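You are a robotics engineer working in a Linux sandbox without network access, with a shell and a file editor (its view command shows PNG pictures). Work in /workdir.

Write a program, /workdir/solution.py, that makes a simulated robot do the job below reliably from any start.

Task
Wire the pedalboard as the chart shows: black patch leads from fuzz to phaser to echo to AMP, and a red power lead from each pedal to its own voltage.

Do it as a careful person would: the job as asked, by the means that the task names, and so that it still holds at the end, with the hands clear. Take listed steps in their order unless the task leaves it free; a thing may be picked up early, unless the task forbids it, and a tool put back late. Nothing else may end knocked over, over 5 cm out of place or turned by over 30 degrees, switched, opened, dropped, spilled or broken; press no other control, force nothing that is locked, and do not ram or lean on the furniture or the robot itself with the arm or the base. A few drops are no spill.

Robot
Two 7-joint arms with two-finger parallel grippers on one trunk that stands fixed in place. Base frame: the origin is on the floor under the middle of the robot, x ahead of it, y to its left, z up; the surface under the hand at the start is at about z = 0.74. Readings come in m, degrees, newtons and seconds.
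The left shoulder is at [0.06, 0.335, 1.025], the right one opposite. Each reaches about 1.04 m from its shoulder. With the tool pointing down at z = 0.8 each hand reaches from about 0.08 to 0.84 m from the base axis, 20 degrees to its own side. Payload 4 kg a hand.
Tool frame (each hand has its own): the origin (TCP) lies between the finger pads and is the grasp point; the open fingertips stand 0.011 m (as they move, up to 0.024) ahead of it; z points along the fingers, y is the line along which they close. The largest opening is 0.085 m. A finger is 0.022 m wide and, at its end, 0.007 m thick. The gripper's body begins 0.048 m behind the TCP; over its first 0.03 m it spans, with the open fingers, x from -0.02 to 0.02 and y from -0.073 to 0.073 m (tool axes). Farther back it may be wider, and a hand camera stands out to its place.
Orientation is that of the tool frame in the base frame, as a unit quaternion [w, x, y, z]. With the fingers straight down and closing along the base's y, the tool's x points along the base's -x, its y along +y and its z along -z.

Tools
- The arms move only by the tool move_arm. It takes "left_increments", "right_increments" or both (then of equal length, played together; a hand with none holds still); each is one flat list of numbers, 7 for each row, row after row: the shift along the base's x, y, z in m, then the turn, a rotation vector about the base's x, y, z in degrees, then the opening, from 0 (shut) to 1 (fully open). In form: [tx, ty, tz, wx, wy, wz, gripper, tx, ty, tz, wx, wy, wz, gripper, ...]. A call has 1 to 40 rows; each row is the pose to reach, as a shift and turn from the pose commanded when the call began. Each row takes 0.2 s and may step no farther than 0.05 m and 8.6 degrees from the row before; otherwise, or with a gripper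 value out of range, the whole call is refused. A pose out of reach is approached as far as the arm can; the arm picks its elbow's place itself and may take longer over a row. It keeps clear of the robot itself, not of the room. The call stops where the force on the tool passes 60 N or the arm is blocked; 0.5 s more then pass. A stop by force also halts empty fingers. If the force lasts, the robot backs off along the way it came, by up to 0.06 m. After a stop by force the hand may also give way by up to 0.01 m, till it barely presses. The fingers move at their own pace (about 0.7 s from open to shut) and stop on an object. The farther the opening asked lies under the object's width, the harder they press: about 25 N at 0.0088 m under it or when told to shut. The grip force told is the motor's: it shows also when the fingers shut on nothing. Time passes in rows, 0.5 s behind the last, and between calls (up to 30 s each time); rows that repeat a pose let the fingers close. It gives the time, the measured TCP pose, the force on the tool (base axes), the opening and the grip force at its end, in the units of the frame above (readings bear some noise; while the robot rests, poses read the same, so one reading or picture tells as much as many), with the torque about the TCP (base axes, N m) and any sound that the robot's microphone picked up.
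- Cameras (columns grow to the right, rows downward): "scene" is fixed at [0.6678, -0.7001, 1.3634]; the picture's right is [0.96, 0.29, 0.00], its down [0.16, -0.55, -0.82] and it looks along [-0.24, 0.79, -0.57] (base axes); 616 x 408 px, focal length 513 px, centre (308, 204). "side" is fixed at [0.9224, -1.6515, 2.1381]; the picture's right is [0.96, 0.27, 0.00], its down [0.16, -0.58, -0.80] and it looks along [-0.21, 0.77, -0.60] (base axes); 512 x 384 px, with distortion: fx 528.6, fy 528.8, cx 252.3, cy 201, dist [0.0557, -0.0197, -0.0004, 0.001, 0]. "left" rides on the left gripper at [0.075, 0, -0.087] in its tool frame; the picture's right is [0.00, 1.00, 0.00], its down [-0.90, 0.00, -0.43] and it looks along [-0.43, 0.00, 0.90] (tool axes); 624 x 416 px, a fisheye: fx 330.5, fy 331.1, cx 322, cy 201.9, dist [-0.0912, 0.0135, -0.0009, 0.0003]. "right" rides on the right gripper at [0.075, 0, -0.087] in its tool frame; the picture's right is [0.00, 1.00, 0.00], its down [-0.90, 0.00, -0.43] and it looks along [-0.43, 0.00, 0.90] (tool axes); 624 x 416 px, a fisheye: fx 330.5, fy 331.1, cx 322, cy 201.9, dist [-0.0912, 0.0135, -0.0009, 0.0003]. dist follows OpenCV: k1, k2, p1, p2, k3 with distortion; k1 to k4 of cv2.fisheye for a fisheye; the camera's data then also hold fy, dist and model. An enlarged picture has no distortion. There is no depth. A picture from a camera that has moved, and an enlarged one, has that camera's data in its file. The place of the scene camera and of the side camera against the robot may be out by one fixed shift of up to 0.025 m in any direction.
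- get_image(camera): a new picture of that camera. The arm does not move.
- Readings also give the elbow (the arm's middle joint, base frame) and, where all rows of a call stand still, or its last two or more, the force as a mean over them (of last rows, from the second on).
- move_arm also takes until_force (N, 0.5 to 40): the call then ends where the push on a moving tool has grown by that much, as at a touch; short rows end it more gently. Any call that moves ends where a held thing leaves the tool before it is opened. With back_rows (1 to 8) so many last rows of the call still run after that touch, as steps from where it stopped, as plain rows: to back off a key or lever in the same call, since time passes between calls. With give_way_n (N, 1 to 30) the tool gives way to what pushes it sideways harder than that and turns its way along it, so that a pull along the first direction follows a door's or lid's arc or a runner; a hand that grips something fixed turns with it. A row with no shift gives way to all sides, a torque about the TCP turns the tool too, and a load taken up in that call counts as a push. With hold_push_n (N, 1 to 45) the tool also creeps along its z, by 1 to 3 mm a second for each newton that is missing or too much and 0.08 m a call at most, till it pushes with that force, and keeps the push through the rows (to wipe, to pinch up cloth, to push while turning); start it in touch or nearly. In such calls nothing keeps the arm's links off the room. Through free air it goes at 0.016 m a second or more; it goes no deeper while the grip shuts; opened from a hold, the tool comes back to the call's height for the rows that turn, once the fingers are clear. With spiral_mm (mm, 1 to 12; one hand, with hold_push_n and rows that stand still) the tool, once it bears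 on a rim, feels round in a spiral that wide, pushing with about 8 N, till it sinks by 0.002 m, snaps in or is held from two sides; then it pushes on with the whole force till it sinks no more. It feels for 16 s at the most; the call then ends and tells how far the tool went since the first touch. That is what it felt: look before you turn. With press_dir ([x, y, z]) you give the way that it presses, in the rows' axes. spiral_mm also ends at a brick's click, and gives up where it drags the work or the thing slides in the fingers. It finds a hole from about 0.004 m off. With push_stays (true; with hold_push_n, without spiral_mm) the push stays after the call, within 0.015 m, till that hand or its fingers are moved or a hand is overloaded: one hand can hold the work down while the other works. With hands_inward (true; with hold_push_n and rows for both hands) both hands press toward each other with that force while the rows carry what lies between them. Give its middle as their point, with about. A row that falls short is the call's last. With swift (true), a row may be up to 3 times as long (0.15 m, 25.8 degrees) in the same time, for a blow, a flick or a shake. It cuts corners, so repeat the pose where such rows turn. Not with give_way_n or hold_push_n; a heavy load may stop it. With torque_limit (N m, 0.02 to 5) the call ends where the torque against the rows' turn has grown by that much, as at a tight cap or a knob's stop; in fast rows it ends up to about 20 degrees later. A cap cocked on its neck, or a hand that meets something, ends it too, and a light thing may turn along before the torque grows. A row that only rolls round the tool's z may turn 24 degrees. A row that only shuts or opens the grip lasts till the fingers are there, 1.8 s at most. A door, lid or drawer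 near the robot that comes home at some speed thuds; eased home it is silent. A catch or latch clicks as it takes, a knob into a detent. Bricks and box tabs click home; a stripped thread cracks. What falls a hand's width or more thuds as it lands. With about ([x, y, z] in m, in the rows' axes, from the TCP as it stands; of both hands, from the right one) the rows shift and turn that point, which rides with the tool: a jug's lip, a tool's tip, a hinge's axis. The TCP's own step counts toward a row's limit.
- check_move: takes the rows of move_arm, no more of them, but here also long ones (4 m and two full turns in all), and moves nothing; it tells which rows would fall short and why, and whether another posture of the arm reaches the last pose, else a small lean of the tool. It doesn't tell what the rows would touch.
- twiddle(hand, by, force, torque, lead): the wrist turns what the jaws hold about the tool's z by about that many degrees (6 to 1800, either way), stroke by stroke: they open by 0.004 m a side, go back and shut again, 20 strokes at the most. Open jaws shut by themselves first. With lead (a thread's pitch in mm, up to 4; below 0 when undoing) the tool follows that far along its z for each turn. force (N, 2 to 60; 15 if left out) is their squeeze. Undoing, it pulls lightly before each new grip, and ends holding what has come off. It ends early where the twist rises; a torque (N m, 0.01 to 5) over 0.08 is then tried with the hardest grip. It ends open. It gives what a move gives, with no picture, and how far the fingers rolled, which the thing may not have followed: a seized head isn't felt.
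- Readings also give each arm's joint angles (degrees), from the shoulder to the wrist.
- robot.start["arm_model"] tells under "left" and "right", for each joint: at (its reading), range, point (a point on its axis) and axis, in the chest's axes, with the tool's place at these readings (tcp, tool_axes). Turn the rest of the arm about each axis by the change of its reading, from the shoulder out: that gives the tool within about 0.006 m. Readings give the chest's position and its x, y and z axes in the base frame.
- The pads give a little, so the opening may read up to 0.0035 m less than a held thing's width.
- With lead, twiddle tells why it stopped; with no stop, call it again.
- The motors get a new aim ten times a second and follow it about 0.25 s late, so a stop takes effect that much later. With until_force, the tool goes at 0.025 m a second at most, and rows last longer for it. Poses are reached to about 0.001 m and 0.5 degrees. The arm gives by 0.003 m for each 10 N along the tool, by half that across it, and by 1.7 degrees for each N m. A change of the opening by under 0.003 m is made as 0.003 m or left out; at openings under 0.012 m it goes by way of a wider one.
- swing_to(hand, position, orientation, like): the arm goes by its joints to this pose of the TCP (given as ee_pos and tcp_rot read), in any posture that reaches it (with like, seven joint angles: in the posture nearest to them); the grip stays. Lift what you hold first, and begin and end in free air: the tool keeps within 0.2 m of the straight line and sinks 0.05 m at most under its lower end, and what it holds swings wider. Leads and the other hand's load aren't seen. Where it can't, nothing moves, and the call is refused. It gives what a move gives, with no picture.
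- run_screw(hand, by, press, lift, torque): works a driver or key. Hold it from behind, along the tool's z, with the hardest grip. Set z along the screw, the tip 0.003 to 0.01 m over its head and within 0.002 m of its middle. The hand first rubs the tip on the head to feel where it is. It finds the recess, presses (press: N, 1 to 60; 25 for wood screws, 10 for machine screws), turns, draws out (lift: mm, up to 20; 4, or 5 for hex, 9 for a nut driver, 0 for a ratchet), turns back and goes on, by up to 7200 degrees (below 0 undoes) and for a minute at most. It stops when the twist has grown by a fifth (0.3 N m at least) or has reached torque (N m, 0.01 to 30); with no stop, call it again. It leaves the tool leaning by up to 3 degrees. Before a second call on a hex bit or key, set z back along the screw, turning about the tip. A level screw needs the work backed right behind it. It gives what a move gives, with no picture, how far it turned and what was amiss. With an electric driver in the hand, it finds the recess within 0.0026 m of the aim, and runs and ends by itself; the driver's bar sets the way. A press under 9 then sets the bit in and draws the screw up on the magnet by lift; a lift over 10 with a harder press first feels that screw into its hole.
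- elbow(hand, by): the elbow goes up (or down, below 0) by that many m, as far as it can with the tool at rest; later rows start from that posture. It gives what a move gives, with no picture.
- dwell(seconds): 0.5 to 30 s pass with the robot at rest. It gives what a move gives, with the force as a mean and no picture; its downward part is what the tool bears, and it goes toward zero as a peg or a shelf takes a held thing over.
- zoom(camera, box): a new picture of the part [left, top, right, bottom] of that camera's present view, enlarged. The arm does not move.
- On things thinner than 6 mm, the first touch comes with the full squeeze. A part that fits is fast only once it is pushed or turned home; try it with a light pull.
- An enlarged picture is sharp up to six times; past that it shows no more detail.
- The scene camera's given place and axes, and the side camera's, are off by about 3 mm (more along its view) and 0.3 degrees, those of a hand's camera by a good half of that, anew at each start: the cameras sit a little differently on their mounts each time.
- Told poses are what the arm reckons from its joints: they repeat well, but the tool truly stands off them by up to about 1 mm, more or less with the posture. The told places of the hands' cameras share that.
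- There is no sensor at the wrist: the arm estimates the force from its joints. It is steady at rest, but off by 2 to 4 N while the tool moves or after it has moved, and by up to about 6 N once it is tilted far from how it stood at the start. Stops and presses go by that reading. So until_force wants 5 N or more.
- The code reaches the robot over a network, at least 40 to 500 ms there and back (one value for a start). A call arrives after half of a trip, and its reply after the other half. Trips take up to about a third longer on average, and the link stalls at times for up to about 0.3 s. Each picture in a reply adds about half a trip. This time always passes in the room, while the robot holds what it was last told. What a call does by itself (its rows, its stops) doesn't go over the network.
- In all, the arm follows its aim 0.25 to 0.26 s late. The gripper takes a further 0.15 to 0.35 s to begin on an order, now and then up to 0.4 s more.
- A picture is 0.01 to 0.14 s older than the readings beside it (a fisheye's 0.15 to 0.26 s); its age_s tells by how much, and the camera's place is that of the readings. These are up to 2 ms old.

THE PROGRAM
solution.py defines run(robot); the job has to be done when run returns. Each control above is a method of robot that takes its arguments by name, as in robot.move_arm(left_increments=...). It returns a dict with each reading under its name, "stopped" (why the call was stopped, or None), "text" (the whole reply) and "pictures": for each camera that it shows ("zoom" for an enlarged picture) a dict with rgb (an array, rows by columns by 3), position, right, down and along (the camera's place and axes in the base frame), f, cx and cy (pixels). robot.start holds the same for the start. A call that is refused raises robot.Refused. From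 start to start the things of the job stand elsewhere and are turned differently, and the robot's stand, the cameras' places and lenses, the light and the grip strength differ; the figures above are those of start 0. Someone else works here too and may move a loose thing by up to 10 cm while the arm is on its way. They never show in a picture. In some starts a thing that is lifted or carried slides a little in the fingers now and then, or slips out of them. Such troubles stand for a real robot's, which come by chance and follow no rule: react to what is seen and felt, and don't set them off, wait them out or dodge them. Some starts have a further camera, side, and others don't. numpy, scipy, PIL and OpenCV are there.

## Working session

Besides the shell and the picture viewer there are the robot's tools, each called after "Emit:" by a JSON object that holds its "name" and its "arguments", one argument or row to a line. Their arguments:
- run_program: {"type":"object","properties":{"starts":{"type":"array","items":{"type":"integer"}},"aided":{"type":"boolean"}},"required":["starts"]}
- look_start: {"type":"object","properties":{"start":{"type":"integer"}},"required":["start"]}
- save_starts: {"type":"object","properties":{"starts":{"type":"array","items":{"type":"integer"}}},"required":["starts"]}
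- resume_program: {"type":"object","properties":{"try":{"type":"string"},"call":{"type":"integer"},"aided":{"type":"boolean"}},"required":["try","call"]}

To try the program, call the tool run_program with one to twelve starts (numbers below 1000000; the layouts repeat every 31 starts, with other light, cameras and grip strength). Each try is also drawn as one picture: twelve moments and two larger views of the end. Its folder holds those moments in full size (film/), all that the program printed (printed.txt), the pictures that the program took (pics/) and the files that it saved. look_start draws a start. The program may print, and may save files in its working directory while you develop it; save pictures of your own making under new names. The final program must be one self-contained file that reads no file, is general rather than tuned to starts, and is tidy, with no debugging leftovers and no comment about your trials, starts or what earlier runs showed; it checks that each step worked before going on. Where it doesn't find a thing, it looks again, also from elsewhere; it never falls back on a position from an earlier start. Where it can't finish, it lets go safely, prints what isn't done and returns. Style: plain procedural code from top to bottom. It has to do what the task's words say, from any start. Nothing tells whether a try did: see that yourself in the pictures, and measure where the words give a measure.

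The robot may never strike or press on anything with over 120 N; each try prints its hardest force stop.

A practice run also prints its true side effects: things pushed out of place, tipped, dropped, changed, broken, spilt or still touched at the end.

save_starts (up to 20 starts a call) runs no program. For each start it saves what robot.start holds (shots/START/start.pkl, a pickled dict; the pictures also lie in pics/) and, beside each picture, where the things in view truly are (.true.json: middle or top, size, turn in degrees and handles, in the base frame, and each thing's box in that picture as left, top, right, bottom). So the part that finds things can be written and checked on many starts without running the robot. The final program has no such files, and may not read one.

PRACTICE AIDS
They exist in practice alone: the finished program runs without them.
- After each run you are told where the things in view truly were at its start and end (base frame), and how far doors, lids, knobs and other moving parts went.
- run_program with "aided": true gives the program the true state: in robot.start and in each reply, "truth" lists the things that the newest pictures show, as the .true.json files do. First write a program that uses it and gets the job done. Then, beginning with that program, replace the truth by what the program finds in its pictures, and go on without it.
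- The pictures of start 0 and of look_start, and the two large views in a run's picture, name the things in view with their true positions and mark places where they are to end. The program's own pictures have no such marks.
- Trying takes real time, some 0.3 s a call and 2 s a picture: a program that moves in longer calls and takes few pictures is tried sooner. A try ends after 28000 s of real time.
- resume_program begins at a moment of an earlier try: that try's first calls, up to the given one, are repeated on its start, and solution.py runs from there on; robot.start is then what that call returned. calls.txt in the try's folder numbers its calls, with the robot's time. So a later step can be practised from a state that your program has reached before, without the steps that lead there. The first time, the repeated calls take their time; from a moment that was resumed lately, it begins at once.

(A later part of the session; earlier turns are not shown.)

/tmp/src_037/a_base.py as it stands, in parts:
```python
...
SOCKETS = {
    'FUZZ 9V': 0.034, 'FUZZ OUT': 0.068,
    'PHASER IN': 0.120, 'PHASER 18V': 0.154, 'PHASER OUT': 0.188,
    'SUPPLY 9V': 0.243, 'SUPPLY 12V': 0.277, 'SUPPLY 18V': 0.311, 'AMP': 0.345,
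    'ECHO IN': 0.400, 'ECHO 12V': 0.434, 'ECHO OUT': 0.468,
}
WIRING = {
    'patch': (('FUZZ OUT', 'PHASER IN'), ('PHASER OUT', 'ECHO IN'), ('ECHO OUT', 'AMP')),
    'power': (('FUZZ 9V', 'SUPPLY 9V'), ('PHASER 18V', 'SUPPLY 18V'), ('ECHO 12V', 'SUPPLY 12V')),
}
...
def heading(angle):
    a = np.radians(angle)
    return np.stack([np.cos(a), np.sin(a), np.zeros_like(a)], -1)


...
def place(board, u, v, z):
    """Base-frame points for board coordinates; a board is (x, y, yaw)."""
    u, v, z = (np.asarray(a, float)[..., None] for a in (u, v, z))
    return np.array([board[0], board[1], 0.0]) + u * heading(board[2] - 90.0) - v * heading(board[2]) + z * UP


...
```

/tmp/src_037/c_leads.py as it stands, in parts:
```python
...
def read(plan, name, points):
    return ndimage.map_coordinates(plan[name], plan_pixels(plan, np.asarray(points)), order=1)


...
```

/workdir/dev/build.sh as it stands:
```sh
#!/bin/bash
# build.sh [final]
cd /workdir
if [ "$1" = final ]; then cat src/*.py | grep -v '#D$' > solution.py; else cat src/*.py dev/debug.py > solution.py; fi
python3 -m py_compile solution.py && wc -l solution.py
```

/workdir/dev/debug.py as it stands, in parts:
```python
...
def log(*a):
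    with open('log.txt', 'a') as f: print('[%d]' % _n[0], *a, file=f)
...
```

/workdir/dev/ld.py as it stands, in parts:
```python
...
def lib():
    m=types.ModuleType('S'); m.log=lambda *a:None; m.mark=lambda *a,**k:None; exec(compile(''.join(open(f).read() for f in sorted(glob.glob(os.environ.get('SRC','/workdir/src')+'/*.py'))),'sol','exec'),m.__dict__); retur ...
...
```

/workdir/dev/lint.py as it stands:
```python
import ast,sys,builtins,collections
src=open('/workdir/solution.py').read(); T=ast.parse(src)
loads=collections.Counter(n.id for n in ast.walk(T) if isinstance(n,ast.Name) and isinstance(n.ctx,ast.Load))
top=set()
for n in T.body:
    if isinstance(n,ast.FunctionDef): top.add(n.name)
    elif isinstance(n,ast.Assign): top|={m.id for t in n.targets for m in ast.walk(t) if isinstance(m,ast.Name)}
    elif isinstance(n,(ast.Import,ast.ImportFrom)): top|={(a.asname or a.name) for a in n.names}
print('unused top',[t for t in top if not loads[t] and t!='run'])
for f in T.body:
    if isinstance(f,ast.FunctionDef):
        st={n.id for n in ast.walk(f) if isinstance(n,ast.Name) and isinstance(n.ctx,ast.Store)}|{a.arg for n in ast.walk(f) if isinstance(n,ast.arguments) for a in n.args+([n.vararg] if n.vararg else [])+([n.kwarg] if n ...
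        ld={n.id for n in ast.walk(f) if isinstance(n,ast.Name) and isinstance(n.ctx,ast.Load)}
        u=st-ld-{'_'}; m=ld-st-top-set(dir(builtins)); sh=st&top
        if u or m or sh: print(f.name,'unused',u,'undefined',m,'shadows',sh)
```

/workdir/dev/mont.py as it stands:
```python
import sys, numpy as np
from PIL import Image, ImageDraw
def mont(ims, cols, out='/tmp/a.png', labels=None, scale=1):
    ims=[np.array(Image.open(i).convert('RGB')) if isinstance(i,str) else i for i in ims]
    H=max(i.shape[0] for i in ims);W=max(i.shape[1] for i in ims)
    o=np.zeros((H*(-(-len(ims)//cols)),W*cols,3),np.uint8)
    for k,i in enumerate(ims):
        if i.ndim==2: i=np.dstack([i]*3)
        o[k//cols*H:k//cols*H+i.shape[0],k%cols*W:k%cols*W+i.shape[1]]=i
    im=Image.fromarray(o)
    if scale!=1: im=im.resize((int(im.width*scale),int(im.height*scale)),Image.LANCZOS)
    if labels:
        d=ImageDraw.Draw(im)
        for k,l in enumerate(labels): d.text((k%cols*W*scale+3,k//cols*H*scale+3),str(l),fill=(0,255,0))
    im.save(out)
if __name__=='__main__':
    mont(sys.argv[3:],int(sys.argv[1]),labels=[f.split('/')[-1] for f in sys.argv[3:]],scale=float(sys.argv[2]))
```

View /tmp/a.png

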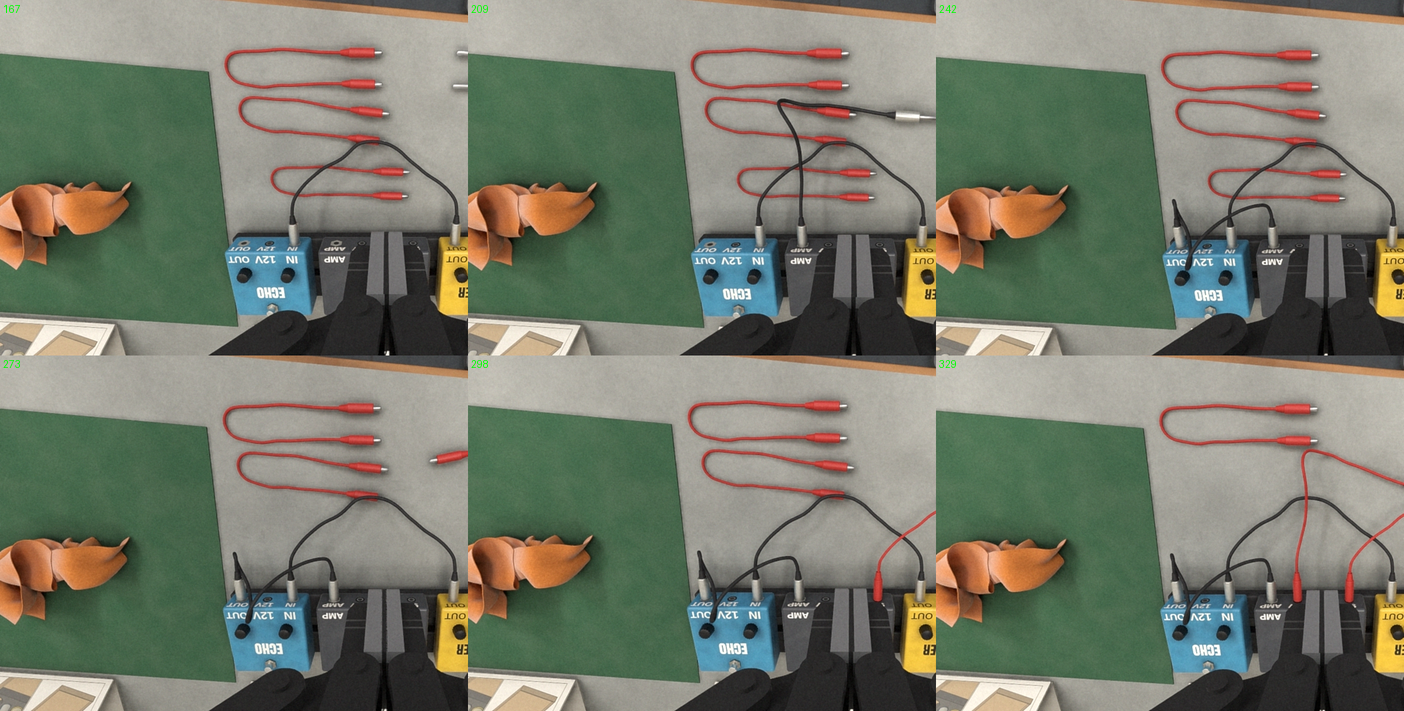

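```bash
cd /workdir/dev; cat > hand.py <<'EOF'
from ld import *
import re
S=lib()
for f in sorted(glob.glob('/workdir/runs/03[3-9]*/log.txt')):
    t=open(f).read(); out=[]
    for m in re.finditer(r"\[(\d+)\] try (\w+) ([A-Z]+(?: [A-Z0-9]+)?) \[\s*(-?\d+)\s+(-?\d+)\].* False\n",t):
        c,so,u,v=m[1],m[3],int(m[4]),int(m[5]); other=[a if b==so else b for k in S.WIRING for a,b in S.WIRING[k] if so in (a,b)][0]
        l=re.search(r"\[%s\] leads .*'%s', \((-?\d+), (-?\d+), (-?\d+)"%(c,other),t)
        if not l: continue
        b=np.zeros(3); cen=S.place(b,u/1000,v/1000,0.0); tl=(S.place(b,S.SOCKETS[other],0.0,0.0)-cen)@S.heading(int(l[3])+90.0)*np.sign(S.SOCKETS[so]-S.SOCKETS[other])
        if tl<0.01: out.append('%s:%s(%d)'%(c,so,tl*1000))
    ev=re.findall(r"\[(\d+)\] TANGLE",t); gf=re.findall(r"\[(\d+)\] go failed",t)
    if out or ev: print(f.split('/')[-2],out,'TANGLE',ev,'go!',gf)
EOF
python hand.py
```

```text
034_start1251 ['206:ECHO OUT(-204)'] TANGLE [] go! []
034_start1252 [] TANGLE ['361'] go! ['357', '361']
034_start1262 ['298:SUPPLY 9V(-44)'] TANGLE [] go! []
035_start2015 [] TANGLE ['212'] go! ['212']
035_start2036 [] TANGLE ['405'] go! ['401', '405']
036_start3103 ['380:SUPPLY 18V(-231)'] TANGLE [] go! []
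037_start4041 ['209:ECHO OUT(-170)'] TANGLE ['416'] go! ['416']
```

```bash
cd /workdir
dev/build.sh
```

```text
1614 solution.py
```

Emit:
{"name": "run_program", "arguments": {
  "starts": [5022,5023,5025,5026,5029,5032,5034,5035,5036,5040,5041,5042]
}}

```text
start 5022: the program ran to its end; ended at 1011 s after 443 calls; force stops 0; side effects: none; picture: runs/038_start5022/film.png
truly, at the start (base frame, m): patch lead middle [0.26, 0.07, 0.743]; patch plug middle [0.342, -0.002, 0.746], turned -122.0 degrees; patch plug middle [0.36, 0.028, 0.746], turned 59.0 degrees; patch lead middle [0.4, 0.041, 0.743]; patch plug middle [0.425, -0.066, 0.746], turned -157.0 degrees; patch plug middle [0.458, -0.051, 0.746], turned -157.0 degrees; patch lead middle [0.432, 0.113, 0.747]; patch plug middle [0.504, 0.031, 0.746], turned -136.0 degrees; patch plug middle [0.515, 0.054, 0.748], turned -134.0 degrees; power lead middle [0.593, -0.231, 0.743]; power plug middle [0.508, -0.181, 0.745], turned 49.0 degrees; power plug middle [0.531, -0.155, 0.745], turned 49.0 degrees; power lead middle [0.607, -0.166, 0.743]; power plug middle [0.526, -0.11, 0.745], turned 45.0 degrees; power plug middle [0.551, -0.085, 0.745], turned 45.0 degrees; power lead middle [0.67, -0.131, 0.743]
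truly, at the end (base frame, m): patch lead middle [0.637, -0.127, 0.77]; patch plug middle [0.751, -0.095, 0.786], turned 53.0 degrees; patch plug middle [0.661, -0.011, 0.786], turned -42.0 degrees; patch lead middle [0.41, 0.083, 0.769]; patch plug middle [0.457, 0.177, 0.786], turned 117.0 degrees; patch plug middle [0.495, 0.141, 0.786], turned -43.0 degrees; patch lead middle [0.565, -0.039, 0.776]; patch plug middle [0.702, -0.048, 0.786], turned -46.0 degrees; patch plug middle [0.546, 0.095, 0.786], turned -42.0 degrees; power lead middle [0.509, -0.003, 0.779]; power plug middle [0.629, 0.004, 0.786], turned 160.0 degrees; power plug middle [0.514, 0.112, 0.786], turned 131.0 degrees; power lead middle [0.598, -0.085, 0.788]; power plug middle [0.719, -0.079, 0.786], turned -60.0 degrees; power plug middle [0.604, 0.027, 0.786], turned -42.0 degrees; power lead middle [0.451, 0.064, 0.779]
All six leads are connected.
{'SEATED': 12, 'SHIFT': 2} cpu 107

start 5023: the program ran to its end; ended at 1732 s after 614 calls; force stops 0; side effects: none; picture: runs/038_start5023/film.png
truly, at the start (base frame, m): patch lead middle [0.303, 0.052, 0.743]; patch plug middle [0.354, -0.044, 0.746], turned -143.0 degrees; patch plug middle [0.382, -0.023, 0.746], turned -143.0 degrees; patch lead middle [0.377, 0.07, 0.743]; patch plug middle [0.444, -0.016, 0.746], turned -133.0 degrees; patch plug middle [0.467, 0.01, 0.746], turned -133.0 degrees; patch lead middle [0.439, 0.109, 0.743]; patch plug middle [0.504, 0.022, 0.746], turned -134.0 degrees; patch plug middle [0.528, 0.048, 0.746], turned -134.0 degrees; power lead middle [0.552, -0.257, 0.744]; power plug middle [0.485, -0.184, 0.745], turned -149.0 degrees; power plug middle [0.516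, -0.166, 0.745], turned -148.0 degrees; power lead middle [0.528, -0.182, 0.743]; power plug middle [0.455, -0.115, 0.745], turned 36.0 degrees; power plug middle [0.483, -0.094, 0.745], turned 36.0 degrees; power lead middle [0.687, -0.107, 0.743]
truly, at the end (base frame, m): patch lead middle [0.657, -0.135, 0.774]; patch plug middle [0.674, -0.019, 0.786], turned -39.0 degrees; patch plug middle [0.764, -0.101, 0.786], turned -43.0 degrees; patch lead middle [0.583, -0.046, 0.771]; patch plug middle [0.558, 0.087, 0.786], turned -27.0 degrees; patch plug middle [0.714, -0.056, 0.786], turned -43.0 degrees; patch lead middle [0.422, 0.071, 0.777]; patch plug middle [0.469, 0.169, 0.786], turned -41.0 degrees; patch plug middle [0.507, 0.133, 0.786], turned -43.0 degrees; power lead middle [0.615, -0.1, 0.781]; power plug middle [0.616, 0.019, 0.786], turned -45.0 degrees; power plug middle [0.732, -0.087, 0.786], turned 137.0 degrees; power lead middle [0.464, 0.059, 0.763]; power plug middle [0.437, 0.184, 0.786], turned 164.0 degrees; power plug middle [0.59, 0.042, 0.786], turned -48.0 degrees; power lead middle [0.516, 0.003, 0.767]
All six leads are connected.
{'SEATED': 12, 'FAILED': 2, 'SHIFT': 9, 'PULL': 2} cpu 175

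start 5025: the program ran to its end; ended at 1119 s after 459 calls; force stops 0; side effects: none; picture: runs/038_start5025/film.png
truly, at the start (base frame, m): patch lead middle [0.261, -0.162, 0.743]; patch plug middle [0.222, -0.264, 0.746], turned 168.0 degrees; patch plug middle [0.257, -0.271, 0.746], turned 168.0 degrees; patch lead middle [0.321, -0.18, 0.743]; patch plug middle [0.302, -0.287, 0.746], turned 179.0 degrees; patch plug middle [0.337, -0.287, 0.746], turned 179.0 degrees; patch lead middle [0.443, -0.203, 0.743]; patch plug middle [0.411, -0.307, 0.746], turned 172.0 degrees; patch plug middle [0.446, -0.312, 0.746], turned 172.0 degrees; power lead middle [0.216, -0.509, 0.743]; power plug middle [0.211, -0.411, 0.745], turned -7.0 degrees; power plug middle [0.246, -0.415, 0.745], turned -7.0 degrees; power lead middle [0.32, -0.526, 0.743]; power plug middle [0.285, -0.434, 0.745], turned 10.0 degrees; power plug middle [0.319, -0.427, 0.745], turned 10.0 degrees; power lead middle [0.462, -0.487, 0.743]
truly, at the end (base frame, m): patch lead middle [0.382, -0.489, 0.776]; patch plug middle [0.483, -0.553, 0.786], turned 87.0 degrees; patch plug middle [0.487, -0.431, 0.786], turned -79.0 degrees; patch lead middle [0.402, -0.376, 0.77]; patch plug middle [0.485, -0.485, 0.786], turned 86.0 degrees; patch plug middle [0.493, -0.274, 0.786], turned -83.0 degrees; patch lead middle [0.396, -0.181, 0.767]; patch plug middle [0.496, -0.154, 0.786], turned -88.0 degrees; patch plug middle [0.494, -0.206, 0.786], turned -92.0 degrees; power lead middle [0.387, -0.44, 0.779]; power plug middle [0.479, -0.362, 0.787], turned 79.0 degrees; power plug middle [0.473, -0.519, 0.786], turned -57.0 degrees; power lead middle [0.395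, -0.319, 0.777]; power plug middle [0.478, -0.396, 0.786], turned 87.0 degrees; power plug middle [0.482, -0.239, 0.786], turned -106.0 degrees; power lead middle [0.406, -0.218, 0.775]
All six leads are connected.
{'SEATED': 12} cpu 90

start 5026: the program ran to its end; ended at 1087 s after 491 calls; force stops 0; side effects: none; picture: runs/038_start5026/film.png
truly, at the start (base frame, m): patch lead middle [0.263, -0.125, 0.743]; patch plug middle [0.227, -0.228, 0.746], turned 169.0 degrees; patch plug middle [0.262, -0.234, 0.746], turned 170.0 degrees; patch lead middle [0.313, -0.162, 0.743]; patch plug middle [0.301, -0.27, 0.746], turned -177.0 degrees; patch plug middle [0.336, -0.267, 0.746], turned -177.0 degrees; patch lead middle [0.426, -0.188, 0.743]; patch plug middle [0.417, -0.297, 0.746], turned -175.0 degrees; patch plug middle [0.452, -0.294, 0.746], turned -175.0 degrees; power lead middle [0.222, -0.581, 0.743]; power plug middle [0.236, -0.484, 0.745], turned -19.0 degrees; power plug middle [0.27, -0.495, 0.745], turned -19.0 degrees; power lead middle [0.333, -0.457, 0.745]; power plug middle [0.272, -0.377, 0.745], turned 27.0 degrees; power plug middle [0.304, -0.364, 0.745], turned 25.0 degrees; power lead middle [0.393, -0.51, 0.744]
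truly, at the end (base frame, m): patch lead middle [0.372, -0.488, 0.767]; patch plug middle [0.473, -0.552, 0.786], turned 88.0 degrees; patch plug middle [0.475, -0.43, 0.786], turned 77.0 degrees; patch lead middle [0.391, -0.374, 0.773]; patch plug middle [0.477, -0.273, 0.786], turned 90.0 degrees; patch plug middle [0.474, -0.484, 0.786], turned 80.0 degrees; patch lead middle [0.379, -0.179, 0.766]; patch plug middle [0.478, -0.153, 0.786], turned -70.0 degrees; patch plug middle [0.479, -0.204, 0.786], turned -91.0 degrees; power lead middle [0.378, -0.315, 0.771]; power plug middle [0.468, -0.238, 0.786], turned 92.0 degrees; power plug middle [0.465, -0.395, 0.786], turned -119.0 degrees; power lead middle [0.376, -0.437, 0.772]; power plug middle [0.464, -0.361, 0.786], turned 88.0 degrees; power plug middle [0.463, -0.518, 0.786], turned -93.0 degrees; power lead middle [0.391, -0.227, 0.776]
All six leads are connected.
{'SEATED': 12, 'SHIFT': 2} cpu 107

start 5029: the program ran to its end; ended at 1059 s after 434 calls; force stops 0; side effects: none; picture: runs/038_start5029/film.png
truly, at the start (base frame, m): patch lead middle [0.326, 0.09, 0.743]; patch plug middle [0.38, -0.004, 0.746], turned -141.0 degrees; patch plug middle [0.407, 0.018, 0.746], turned -141.0 degrees; patch lead middle [0.351, 0.177, 0.743]; patch plug middle [0.409, 0.085, 0.746], turned -138.0 degrees; patch plug middle [0.435, 0.108, 0.746], turned 42.0 degrees; patch lead middle [0.508, 0.179, 0.743]; patch plug middle [0.547, 0.077, 0.746], turned -150.0 degrees; patch plug middle [0.577, 0.094, 0.746], turned -150.0 degrees; power lead middle [0.535, -0.063, 0.743]; power plug middle [0.483, 0.018, 0.745], turned 28.0 degrees; power plug middle [0.514,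 0.035, 0.745], turned -151.0 degrees; power lead middle [0.657, -0.138, 0.743]; power plug middle [0.575, -0.083, 0.745], turned 46.0 degrees; power plug middle [0.599, -0.058, 0.745], turned 46.0 degrees; power lead middle [0.738, -0.109, 0.742]
truly, at the end (base frame, m): patch lead middle [0.607, 0.007, 0.767]; patch plug middle [0.743, -0.002, 0.786], turned 126.0 degrees; patch plug middle [0.588, 0.142, 0.786], turned -39.0 degrees; patch lead middle [0.684, -0.085, 0.776]; patch plug middle [0.702, 0.034, 0.786], turned 127.0 degrees; patch plug middle [0.792, -0.049, 0.786], turned -44.0 degrees; patch lead middle [0.451, 0.129, 0.773]; patch plug middle [0.5, 0.224, 0.786], turned -41.0 degrees; patch plug middle [0.538, 0.189, 0.786], turned -44.0 degrees; power lead middle [0.552, 0.045, 0.768]; power plug middle [0.557, 0.159, 0.786], turned 131.0 degrees; power plug middle [0.671, 0.051, 0.786], turned -46.0 degrees; power lead middle [0.642, -0.044, 0.78]; power plug middle [0.646, 0.074, 0.786], turned 147.0 degrees; power plug middle [0.761, -0.033, 0.786], turned -43.0 degrees; power lead middle [0.495, 0.128, 0.786]
All six leads are connected.
{'SEATED': 12, 'SHIFT': 2} cpu 112

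start 5032: the program ran to its end; ended at 1369 s after 564 calls; force stops 0; side effects: none; picture: runs/038_start5032/film.png
truly, at the start (base frame, m): patch lead middle [0.262, -0.15, 0.743]; patch plug middle [0.219, -0.25, 0.746], turned 166.0 degrees; patch plug middle [0.253, -0.259, 0.746], turned 166.0 degrees; patch lead middle [0.325, -0.137, 0.743]; patch plug middle [0.302, -0.244, 0.746], turned 177.0 degrees; patch plug middle [0.337, -0.245, 0.746], turned 177.0 degrees; patch lead middle [0.385, -0.115, 0.743]; patch plug middle [0.368, -0.223, 0.746], turned 180.0 degrees; patch plug middle [0.403, -0.223, 0.746], turned 180.0 degrees; power lead middle [0.254, -0.462, 0.743]; power plug middle [0.215, -0.372, 0.745], turned 13.0 degrees; power plug middle [0.249, -0.364, 0.745], turned 13.0 degrees; power lead middle [0.333, -0.443, 0.743]; power plug middle [0.301, -0.351, 0.745], turned 11.0 degrees; power plug middle [0.335, -0.344, 0.745], turned -169.0 degrees; power lead middle [0.402, -0.498, 0.742]
truly, at the end (base frame, m): patch lead middle [0.333, -0.452, 0.778]; patch plug middle [0.431, -0.394, 0.786], turned 91.0 degrees; patch plug middle [0.431, -0.517, 0.786], turned 82.0 degrees; patch lead middle [0.364, -0.345, 0.772]; patch plug middle [0.43, -0.238, 0.786], turned 84.0 degrees; patch plug middle [0.431, -0.449, 0.786], turned -86.0 degrees; patch lead middle [0.325, -0.144, 0.77]; patch plug middle [0.43, -0.169, 0.786], turned -84.0 degrees; patch plug middle [0.43, -0.117, 0.786], turned -89.0 degrees; power lead middle [0.335, -0.401, 0.773]; power plug middle [0.421, -0.483, 0.786], turned -84.0 degrees; power plug middle [0.421, -0.326, 0.785], turned 89.0 degrees; power lead middle [0.346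, -0.188, 0.763]; power plug middle [0.419, -0.084, 0.786], turned 112.0 degrees; power plug middle [0.421, -0.292, 0.786], turned -91.0 degrees; power lead middle [0.346, -0.285, 0.772]
All six leads are connected.
{'SEATED': 12, 'SHIFT': 4} cpu 133

start 5034: the program ran to its end; ended at 1234 s after 511 calls; force stops 0; side effects: none; picture: runs/038_start5034/film.png
truly, at the start (base frame, m): patch lead middle [0.304, 0.091, 0.743]; patch plug middle [0.379, 0.012, 0.746], turned -127.0 degrees; patch plug middle [0.4, 0.039, 0.747], turned 14.0 degrees; patch lead middle [0.426, 0.052, 0.743]; patch plug middle [0.462, -0.052, 0.746], turned -141.0 degrees; patch plug middle [0.49, -0.03, 0.746], turned -141.0 degrees; patch lead middle [0.48, 0.112, 0.743]; patch plug middle [0.521, 0.012, 0.746], turned -149.0 degrees; patch plug middle [0.551, 0.03, 0.746], turned -149.0 degrees; power lead middle [0.618, -0.249, 0.743]; power plug middle [0.562, -0.168, 0.745], turned 24.0 degrees; power plug middle [0.593, -0.154, 0.745], turned -155.0 degrees; power lead middle [0.628, -0.157, 0.743]; power plug middle [0.558, -0.087, 0.745], turned 36.0 degrees; power plug middle [0.587, -0.067, 0.745], turned -144.0 degrees; power lead middle [0.668, -0.12, 0.743]
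truly, at the end (base frame, m): patch lead middle [0.658, -0.123, 0.778]; patch plug middle [0.684, -0.012, 0.786], turned -45.0 degrees; patch plug middle [0.77, -0.099, 0.786], turned -46.0 degrees; patch lead middle [0.585, -0.032, 0.769]; patch plug middle [0.722, -0.051, 0.786], turned -29.0 degrees; patch plug middle [0.575, 0.101, 0.786], turned -44.0 degrees; patch lead middle [0.441, 0.094, 0.768]; patch plug middle [0.491, 0.187, 0.786], turned -39.0 degrees; patch plug middle [0.528, 0.15, 0.786], turned -46.0 degrees; power lead middle [0.534, 0.004, 0.769]; power plug middle [0.544, 0.119, 0.786], turned -48.0 degrees; power plug middle [0.653, 0.006, 0.786], turned -50.0 degrees; power lead middle [0.476, 0.076, 0.776]; power plug middle [0.461, 0.204, 0.786], turned -47.0 degrees; power plug middle [0.606, 0.055, 0.786], turned -48.0 degrees; power lead middle [0.633, -0.094, 0.769]
All six leads are connected.
{'SEATED': 12, 'SHIFT': 7, 'TANGLE': 1} cpu 144

start 5035: the program ran to its end; ended at 1112 s after 425 calls; force stops 0; side effects: none; picture: runs/038_start5035/film.png
truly, at the start (base frame, m): patch lead middle [0.337, -0.049, 0.743]; patch plug middle [0.394, -0.141, 0.746], turned -139.0 degrees; patch plug middle [0.421, -0.118, 0.746], turned -139.0 degrees; patch lead middle [0.314, 0.07, 0.743]; patch plug middle [0.37, -0.024, 0.746], turned -140.0 degrees; patch plug middle [0.396, -0.001, 0.747], turned 117.0 degrees; patch lead middle [0.414, -0.004, 0.743]; patch plug middle [0.481, -0.089, 0.746], turned -133.0 degrees; patch plug middle [0.505, -0.064, 0.746], turned -133.0 degrees; power lead middle [0.614, -0.346, 0.743]; power plug middle [0.529, -0.295, 0.745], turned 49.0 degrees; power plug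 middle [0.552, -0.269, 0.745], turned 46.0 degrees; power lead middle [0.559, -0.252, 0.744]; power plug middle [0.481, -0.194, 0.745], turned 45.0 degrees; power plug middle [0.506, -0.169, 0.745], turned 45.0 degrees; power lead middle [0.633, -0.184, 0.743]
truly, at the end (base frame, m): patch lead middle [0.416, 0.015, 0.79]; patch plug middle [0.46, 0.114, 0.786], turned -17.0 degrees; patch plug middle [0.499, 0.079, 0.786], turned -44.0 degrees; patch lead middle [0.636, -0.192, 0.767]; patch plug middle [0.75, -0.162, 0.786], turned 135.0 degrees; patch plug middle [0.661, -0.077, 0.786], turned -43.0 degrees; patch lead middle [0.563, -0.102, 0.778]; patch plug middle [0.547, 0.031, 0.786], turned 138.0 degrees; patch plug middle [0.7, -0.115, 0.786], turned 122.0 degrees; power lead middle [0.597, -0.148, 0.791]; power plug middle [0.717, -0.146, 0.786], turned 119.0 degrees; power plug middle [0.605, -0.037, 0.786], turned -44.0 degrees; power lead middle [0.457, -0.001, 0.791]; power plug middle [0.58, -0.013, 0.786], turned 136.0 degrees; power plug middle [0.429, 0.13, 0.786], turned -59.0 degrees; power lead middle [0.518, -0.07, 0.783]
All six leads are connected.
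{'SEATED': 12, 'FAILED': 1} cpu 100

start 5036: the program ran to its end; ended at 1114 s after 434 calls; force stops 0; side effects: none; picture: runs/038_start5036/film.png
truly, at the start (base frame, m): patch lead middle [0.337, 0.071, 0.743]; patch plug middle [0.401, -0.018, 0.746], turned -135.0 degrees; patch plug middle [0.425, 0.007, 0.746], turned -135.0 degrees; patch lead middle [0.362, 0.116, 0.743]; patch plug middle [0.44, 0.04, 0.746], turned -125.0 degrees; patch plug middle [0.46, 0.069, 0.746], turned -125.0 degrees; patch lead middle [0.444, 0.18, 0.743]; patch plug middle [0.513, 0.095, 0.746], turned -132.0 degrees; patch plug middle [0.536, 0.121, 0.746], turned -132.0 degrees; power lead middle [0.64, -0.206, 0.743]; power plug middle [0.565, -0.158, 0.745], turned 66.0 degrees; power plug middle [0.579, -0.126, 0.745], turned -114.0 degrees; power lead middle [0.595, -0.07, 0.743]; power plug middle [0.51, -0.019, 0.745], turned 49.0 degrees; power plug middle [0.533, 0.007, 0.745], turned 49.0 degrees; power lead middle [0.68, -0.071, 0.743]
truly, at the end (base frame, m): patch lead middle [0.723, -0.035, 0.777]; patch plug middle [0.783, -0.011, 0.786], turned 141.0 degrees; patch plug middle [0.687, 0.065, 0.786], turned 21.0 degrees; patch lead middle [0.592, 0.034, 0.773]; patch plug middle [0.564, 0.164, 0.786], turned 142.0 degrees; patch plug middle [0.729, 0.031, 0.786], turned 137.0 degrees; patch lead middle [0.43, 0.144, 0.767]; patch plug middle [0.471, 0.239, 0.786], turned -20.0 degrees; patch plug middle [0.511, 0.207, 0.786], turned -38.0 degrees; power lead middle [0.529, 0.069, 0.775]; power plug middle [0.531, 0.177, 0.786], turned -47.0 degrees; power plug middle [0.653, 0.078, 0.786], turned 172.0 degrees; power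 lead middle [0.469, 0.126, 0.777]; power plug middle [0.438, 0.252, 0.786], turned -92.0 degrees; power plug middle [0.601, 0.122, 0.786], turned -35.0 degrees; power lead middle [0.631, -0.017, 0.777]
All six leads are connected.
{'SEATED': 12, 'SHIFT': 1} cpu 103

start 5040: the program ran to its end; ended at 1252 s after 497 calls; force stops 0; side effects: none; picture: runs/038_start5040/film.png
truly, at the start (base frame, m): patch lead middle [0.27, -0.031, 0.743]; patch plug middle [0.266, -0.14, 0.746], turned -173.0 degrees; patch plug middle [0.303, -0.135, 0.747], turned 94.0 degrees; patch lead middle [0.317, -0.146, 0.743]; patch plug middle [0.336, -0.253, 0.746], turned -161.0 degrees; patch plug middle [0.369, -0.242, 0.746], turned -161.0 degrees; patch lead middle [0.44, -0.078, 0.743]; patch plug middle [0.444, -0.186, 0.746], turned -169.0 degrees; patch plug middle [0.479, -0.179, 0.746], turned -169.0 degrees; power lead middle [0.266, -0.424, 0.743]; power plug middle [0.269, -0.325, 0.745], turned -12.0 degrees; power plug middle [0.303, -0.332, 0.745], turned -12.0 degrees; power lead middle [0.378, -0.488, 0.743]; power plug middle [0.342, -0.396, 0.745], turned 11.0 degrees; power plug middle [0.376, -0.389, 0.745], turned 11.0 degrees; power lead middle [0.434, -0.389, 0.743]
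truly, at the end (base frame, m): patch lead middle [0.439, -0.346, 0.777]; patch plug middle [0.517, -0.233, 0.786], turned -69.0 degrees; patch plug middle [0.529, -0.444, 0.786], turned -88.0 degrees; patch lead middle [0.433, -0.454, 0.78]; patch plug middle [0.525, -0.39, 0.786], turned -84.0 degrees; patch plug middle [0.531, -0.512, 0.786], turned -88.0 degrees; patch lead middle [0.413, -0.146, 0.766]; patch plug middle [0.511, -0.113, 0.786], turned -80.0 degrees; patch plug middle [0.514, -0.165, 0.786], turned -87.0 degrees; power lead middle [0.43, -0.292, 0.793]; power plug middle [0.514, -0.356, 0.786], turned 93.0 degrees; power plug middle [0.506, -0.199, 0.786], turned 107.0 degrees; power lead middle [0.431, -0.416, 0.771]; power plug middle [0.512, -0.322, 0.786], turned 95.0 degrees; power plug middle [0.52, -0.479, 0.786], turned -140.0 degrees; power lead middle [0.426, -0.187, 0.776]
All six leads are connected.
{'SEATED': 12, 'FAILED': 2, 'SHIFT': 2} cpu 126

start 5041: the program ran to its end; ended at 1273 s after 517 calls; force stops 0; side effects: none; picture: runs/038_start5041/film.png
truly, at the start (base frame, m): patch lead middle [0.338, 0.054, 0.743]; patch plug middle [0.368, -0.05, 0.746], turned -155.0 degrees; patch plug middle [0.4, -0.035, 0.746], turned -155.0 degrees; patch lead middle [0.344, 0.179, 0.743]; patch plug middle [0.407, 0.09, 0.746], turned 45.0 degrees; patch plug middle [0.432, 0.115, 0.747], turned 158.0 degrees; patch lead middle [0.441, 0.093, 0.743]; patch plug middle [0.483, -0.008, 0.746], turned -148.0 degrees; patch plug middle [0.513, 0.011, 0.746], turned -148.0 degrees; power lead middle [0.552, -0.203, 0.743]; power plug middle [0.465, -0.155, 0.745], turned 51.0 degrees; power plug middle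 [0.487, -0.128, 0.745], turned 51.0 degrees; power lead middle [0.626, -0.182, 0.743]; power plug middle [0.548, -0.121, 0.745], turned 41.0 degrees; power plug middle [0.575, -0.098, 0.745], turned 41.0 degrees; power lead middle [0.679, -0.099, 0.743]
truly, at the end (base frame, m): patch lead middle [0.621, -0.137, 0.771]; patch plug middle [0.736, -0.107, 0.786], turned 135.0 degrees; patch plug middle [0.648, -0.021, 0.786], turned -38.0 degrees; patch lead middle [0.551, -0.045, 0.777]; patch plug middle [0.534, 0.087, 0.786], turned 137.0 degrees; patch plug middle [0.687, -0.06, 0.786], turned -17.0 degrees; patch lead middle [0.398, 0.074, 0.771]; patch plug middle [0.447, 0.169, 0.786], turned -41.0 degrees; patch plug middle [0.486, 0.135, 0.786], turned -46.0 degrees; power lead middle [0.584, -0.093, 0.791]; power plug middle [0.706, -0.09, 0.786], turned -55.0 degrees; power plug middle [0.591, 0.018, 0.786], turned -43.0 degrees; power lead middle [0.496, -0.011, 0.773]; power plug middle [0.616, -0.005, 0.786], turned -44.0 degrees; power plug middle [0.502, 0.103, 0.786], turned -42.0 degrees; power lead middle [0.491, 0.103, 0.818]
All six leads are connected.
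{'SEATED': 12, 'SHIFT': 8, 'TANGLE': 1} cpu 162

start 5042: the program ran to its end; ended at 1044 s after 436 calls; force stops 0; side effects: none; picture: runs/038_start5042/film.png
truly, at the start (base frame, m): patch lead middle [0.368, 0.063, 0.743]; patch plug middle [0.424, -0.03, 0.746], turned -139.0 degrees; patch plug middle [0.451, -0.007, 0.746], turned -140.0 degrees; patch lead middle [0.395, 0.109, 0.743]; patch plug middle [0.465, 0.026, 0.746], turned -131.0 degrees; patch plug middle [0.488, 0.053, 0.746], turned -131.0 degrees; patch lead middle [0.404, 0.182, 0.743]; patch plug middle [0.486, 0.11, 0.746], turned -122.0 degrees; patch plug middle [0.504, 0.14, 0.746], turned -123.0 degrees; power lead middle [0.656, -0.203, 0.743]; power plug middle [0.595, -0.132, 0.745], turned 42.0 degrees; power plug middle [0.621, -0.109, 0.745], turned -137.0 degrees; power lead middle [0.66, 0.02, 0.746]; power plug middle [0.567, 0.045, 0.745], turned 69.0 degrees; power plug middle [0.58, 0.078, 0.745], turned -111.0 degrees; power lead middle [0.659, -0.098, 0.743]
truly, at the end (base frame, m): patch lead middle [0.662, -0.097, 0.769]; patch plug middle [0.777, -0.069, 0.786], turned -32.0 degrees; patch plug middle [0.691, 0.018, 0.786], turned -45.0 degrees; patch lead middle [0.596, -0.008, 0.773]; patch plug middle [0.58, 0.129, 0.786], turned -6.0 degrees; patch plug middle [0.729, -0.021, 0.786], turned -47.0 degrees; patch lead middle [0.442, 0.12, 0.774]; patch plug middle [0.495, 0.214, 0.786], turned -44.0 degrees; patch plug middle [0.532, 0.178, 0.786], turned -46.0 degrees; power lead middle [0.622, -0.052, 0.779]; power plug middle [0.635, 0.059, 0.786], turned 148.0 degrees; power plug middle [0.746, -0.053, 0.786], turned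 -40.0 degrees; power lead middle [0.539, 0.033, 0.771]; power plug middle [0.549, 0.147, 0.786], turned 139.0 degrees; power plug middle [0.659, 0.035, 0.786], turned -53.0 degrees; power lead middle [0.487, 0.106, 0.763]
All six leads are connected.
{'SEATED': 12, 'SHIFT': 2} cpu 112
```

```bash
cd /workdir/dev; for s in 5023 5032 5034 5035 5040 5041; do python lg.py 038_start$s; done; python lg.py '038*' | grep -c THUD; python hand.py | grep 038_
```

```text
038_start5023  | 14:FUZZOUT@175,76 | 58:PHASERIN@244,134 | 91:PHASEROUT@154,145 | 134:ECHOIN@311,139 | 168:AMP@103,222 | 216:ECHOOUT@459,164 | 250:FUZZ9V@311,58 PULL[287] PULL[310] FAILED[322] | 326:FUZZ9V@250,222 | 359:SUPPLY9V@210,168 | 382:SUPPLY18V@315,63 FAILED[387] | 391:way@305,143/80>426,198(c10) | 404:PHASER18V@404,191 | 435:shift@248,109/70>203,155(c14) | 448:SUPPLY18V@169,162 | 471:shift@392,258/50>430,209 | 485:shift@470,184/50>494,223(c10) | 499:shift@541,224/40>490,149 high | 509:shift@584,216/90>497,163(c11) high | 519:shift@603,213/100>497,161(c10) high | 529:shift@474,207/-29>475,166 | 544:ECHO12V@479,166 | 576:shift@257,126/12>247,197 | 590:SUPPLY12V@251,200 

038_start5032  | 14:PHASERIN@162,68 | 67:FUZZOUT@-2,195 | 105:way@362,38/12>489,120 | 123:ECHOIN@185,98 | 170:shift@280,70/-29>212,94 | 188:PHASEROUT@261,84 | 225:way@304,134/4>168,110 | 243:ECHOOUT@197,181 | 292:AMP@412,137 | 329:FUZZ9V@167,111 go!335 | 370:SUPPLY9V@159,120 | 395:PHASER18V@487,120 | 440:L SUPPLY18V@239,177 | 478:ECHO12V@321,222 | 511:L shift@336,192/12>184,183 | 535:SUPPLY12V@183,176 

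038_start5034  | 14:FUZZOUT@205,102 | 54:PHASERIN@178,114 | 88:way@320,113/4>168,97 | 104:ECHOIN@209,191 | 147:PHASEROUT@191,138 | 184:AMP@103,209 | 227:ECHOOUT@465,161 | 261:FUZZ9V@260,169 | 297:SUPPLY9V@160,167 | 320:PHASER18V@372,201 | 353:SUPPLY18V@341,170 | 378:way@411,70/90>355,70(c32) | 391:way@454,165/140>363,104(c28) | 403:way@391,133/40>349,167 go!409 | 416:shift@394,141/50>339,161 go!422 go!426 TANGLE[426] | 431:shift@401,153/60>343,164 go!435 high | 439:shift@414,180/90>172,174(c10) | 453:ECHO12V@203,226 | 487:SUPPLY12V@332,182 

038_start5035  | 16:FUZZOUT@187,234 | 57:PHASERIN@189,193 | 91:ECHOIN@213,103 | 133:PHASEROUT@221,146 | 166:AMP@147,128 | 210:ECHOOUT@479,151 | 242:FUZZ9V@298,178 | 276:SUPPLY9V@177,194 | 303:PHASER18V@303,87 FAILED[308] | 312:PHASER18V@314,54 | 342:SUPPLY18V@308,169 | 367:ECHO12V@402,253 | 400:SUPPLY12V@310,189 

038_start5040  | 14:FUZZOUT@126,78 | 56:PHASERIN@150,101 | 89:way@247,85/4>168,108 | 105:PHASEROUT@71,253 | 152:ECHOIN@312,106 | 186:AMP@189,192 | 230:ECHOOUT@469,196 | 266:FUZZ9V@169,110 | 300:SUPPLY9V@166,188 | 329:PHASER18V@342,179 go!335 high FAILED[336] | 342:PHASER18V@278,225 | 381:shift@289,155/50>123,203 | 397:SUPPLY18V@120,208 | 427:ECHO12V@343,179 go!433 high FAILED[434] | 438:ECHO12V@339,154 | 472:SUPPLY12V@305,189 

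038_start5041  | 14:FUZZOUT@207,106 | 59:PHASERIN@251,148 | 93:way@346,145/4>252,171 | 109:ECHOIN@183,116 | 152:PHASEROUT@273,132 | 186:way@327,39/4>192,134 | 202:AMP@165,183 | 245:ECHOOUT@443,100 | 277:FUZZ9V@199,142 | 312:shift@61,181/170>69,98(c85) high | 322:shift@130,126/80>87,105(c36) | 334:shift@97,146/40>85,104(c27) high | 342:shift@107,188/90>65,131(c35) | 354:shift@52,150/12>160,158 | 368:shift@142,154/12>175,113 | 382:SUPPLY9V@174,113 | 403:SUPPLY18V@257,170 | 434:PHASER18V@191,201 go!455 TANGLE[455] | 460:ECHO12V@307,227 | 492:SUPPLY12V@330,195 

0
038_start5023 ['448:SUPPLY 18V(-83)'] TANGLE [] go! []
038_start5034 [] TANGLE ['426'] go! ['409', '422', '426', '435']
038_start5036 ['228:ECHO OUT(-173)'] TANGLE [] go! []
038_start5041 [] TANGLE ['455'] go! ['455']
```

```bash
cd /workdir/dev; python sv.py raw 038_start5034 320 353 378 403 416 439; grep "^\[\(2[7-9][0-9]\|3[0-2][0-9]\)\]" ../runs/038_start5023/log.txt | cut -c1-150 | head -60
```

```text
[271] held -2.0 0.0 0.82 0.69 0.6
[271] socket FUZZ 9V 0.85 [ 0.2 -0.9]
[273]    push aim 3.0 gone 3.4 F -0.4 [-0.  -0.1] 0.0109 [0. 0. 0.] 
[274]    push aim 6.0 gone 5.6 F -0.2 [-0.4  0.6] 0.0109 [0. 0. 0.] 
[275]    push aim 9.0 gone 8.1 F 3.7 [-1.7  1.5] 0.0109 [0. 0. 0.] 
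[276]    push aim 12.0 gone 10.2 F 6.8 [-2.4  2.2] 0.0109 [ 0. -0.  0.] 
[277]    push aim 14.0 gone 11.2 F 9.7 [-3.5  3.5] 0.0109 [ 0.2 -0.1  0.2] 
[278]    push aim 16.0 gone 12.2 F 10.1 [-2.6  1.5] 0.0109 [ 0.7 -0.6  0.9] 
[279]    push aim 17.7 gone 13.3 F 12.0 [-1.5  1.9] 0.0109 [ 0.8 -0.7  1. ] 
[280]    push aim 18.7 gone 14.6 F 11.3 [-0.6  1.1] 0.0109 [ 0.8 -0.7  1. ] 
[281]    push aim 19.9 gone 16.0 F 11.9 [-1.   2.9] 0.0109 [ 0.8 -0.7  1. ] 
[282]    push aim 20.9 gone 16.2 F 11.9 [-0.2 -0. ] 0.0109 [ 0.9 -0.8  1.2] 
[283]    push aim 21.8 gone 17.0 F 13.2 [0.5 2.1] 0.0109 [ 0.9 -0.8  1.2] 
[284]    push aim 22.2 gone 18.1 F 9.4 [1.  1.8] 0.0109 [ 0.9 -0.8  1.3] 
[285]    push aim 24.2 gone 19.5 F 12.7 [-0.   0.7] 0.0109 [ 0.9 -0.8  1.3] 
[286]    push aim 24.8 gone 20.2 F 10.2 [ 1.1 -0.4] 0.0109 [ 0.9 -0.8  1.3] 
[287] PULL 0.0152
[290] held -2.0 0.0 0.81 0.66 0.0
[290] socket FUZZ 9V 0.51 [-1.  -8.6]
[292]    push aim 3.0 gone 3.0 F 0.2 [-0.3 -0.7] 0.0109 [0. 0. 0.] 
[293]    push aim 6.0 gone 5.9 F 0.3 [ 0.2 -0.8] 0.0109 [0. 0. 0.] 
[294]    push aim 9.0 gone 8.4 F 5.6 [-0.5  3.2] 0.0109 [0. 0. 0.] 
[295]    push aim 11.0 gone 8.8 F 8.1 [-0.7  4.1] 0.0109 [ 0.  -0.   0.3] 
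[296]    push aim 13.0 gone 10.8 F 6.2 [-0.6  1.8] 0.0109 [ 0.1 -0.1  0.9] 
[297]    push aim 15.0 gone 10.9 F 12.7 [-1.4  4.5] 0.0109 [ 0.1 -0.1  0.9] 
[298]    push aim 15.6 gone 11.0 F 11.6 [-1.   3.4] 0.0109 [ 0.3 -0.3  1.7] 
[299]    push aim 16.6 gone 11.8 F 12.4 [-0.   0.5] 0.0109 [ 0.4 -0.3  2. ] 
[300]    push aim 17.4 gone 12.8 F 11.4 [-0.3  1.5] 0.0109 [ 0.4 -0.3  2. ] 
[301]    push aim 18.6 gone 13.6 F 12.2 [-0.5  1.4] 0.0109 [ 0.4 -0.3  2. ] 
[302]    push aim 19.4 gone 14.8 F 12.2 [-1.2  1.9] 0.0109 [ 0.4 -0.3  2. ] 
[303]    push aim 20.2 gone 15.6 F 12.6 [1.  0.8] 0.0109 [ 0.4 -0.3  2. ] 
[304]    push aim 20.8 gone 16.1 F 12.6 [-0.   0.8] 0.0109 [ 0.4 -0.3  2. ] 
[305]    push aim 21.5 gone 16.9 F 11.9 [1.3 1.5] 0.0109 [ 0.4 -0.3  2. ] 
[306]    push aim 22.4 gone 17.6 F 14.3 [0.5 2.9] 0.0109 [ 0.4 -0.3  2. ] 
[307]    push aim 22.4 gone 18.1 F 11.7 [-0.5  1.2] 0.0109 [ 0.4 -0.3  2.2] 
[308]    push aim 23.5 gone 18.7 F 11.8 [1.1 1.6] 0.0109 [ 0.4 -0.3  2.2] 
[309]    push aim 24.5 gone 19.9 F 10.9 [ 0.9 -0.4] 0.0109 [ 0.4 -0.3  2.2] 
[310] PULL 0.0149
[313] held -3.0 -2.0 0.81 0.68 0.6
[313] socket FUZZ 9V 0.4 [-1.7 -8.5]
[315] held -2.5 -2.0 0.81 0.67 0.6
[315] socket FUZZ 9V 0.18 [-4.6  1.2]
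[317] held -2.5 -2.0 0.81 0.68 0.6
[317] socket FUZZ 9V 0.18 [-4.6  6.1]
[322] FAILED FUZZ 9V 857.8
[326] survey [ 0.4222  0.2198 47.3387] 0.29 862.5
[326] leads [(-20.7, [(329, 219, 74, 0.99), (319, 253, 73, 0.98)]), (-19.4, [(250, 222, 79, 1.0), (256, 189, 80, 0.99)]), (-8.5, [(319, 62, 106, 0.85)
[326] try right FUZZ 9V [250 222] (8, 0) 0 gap 0.022 retreat 0.0 1.9 (array([219, 169], dtype=int32), -90, 0.0)
```

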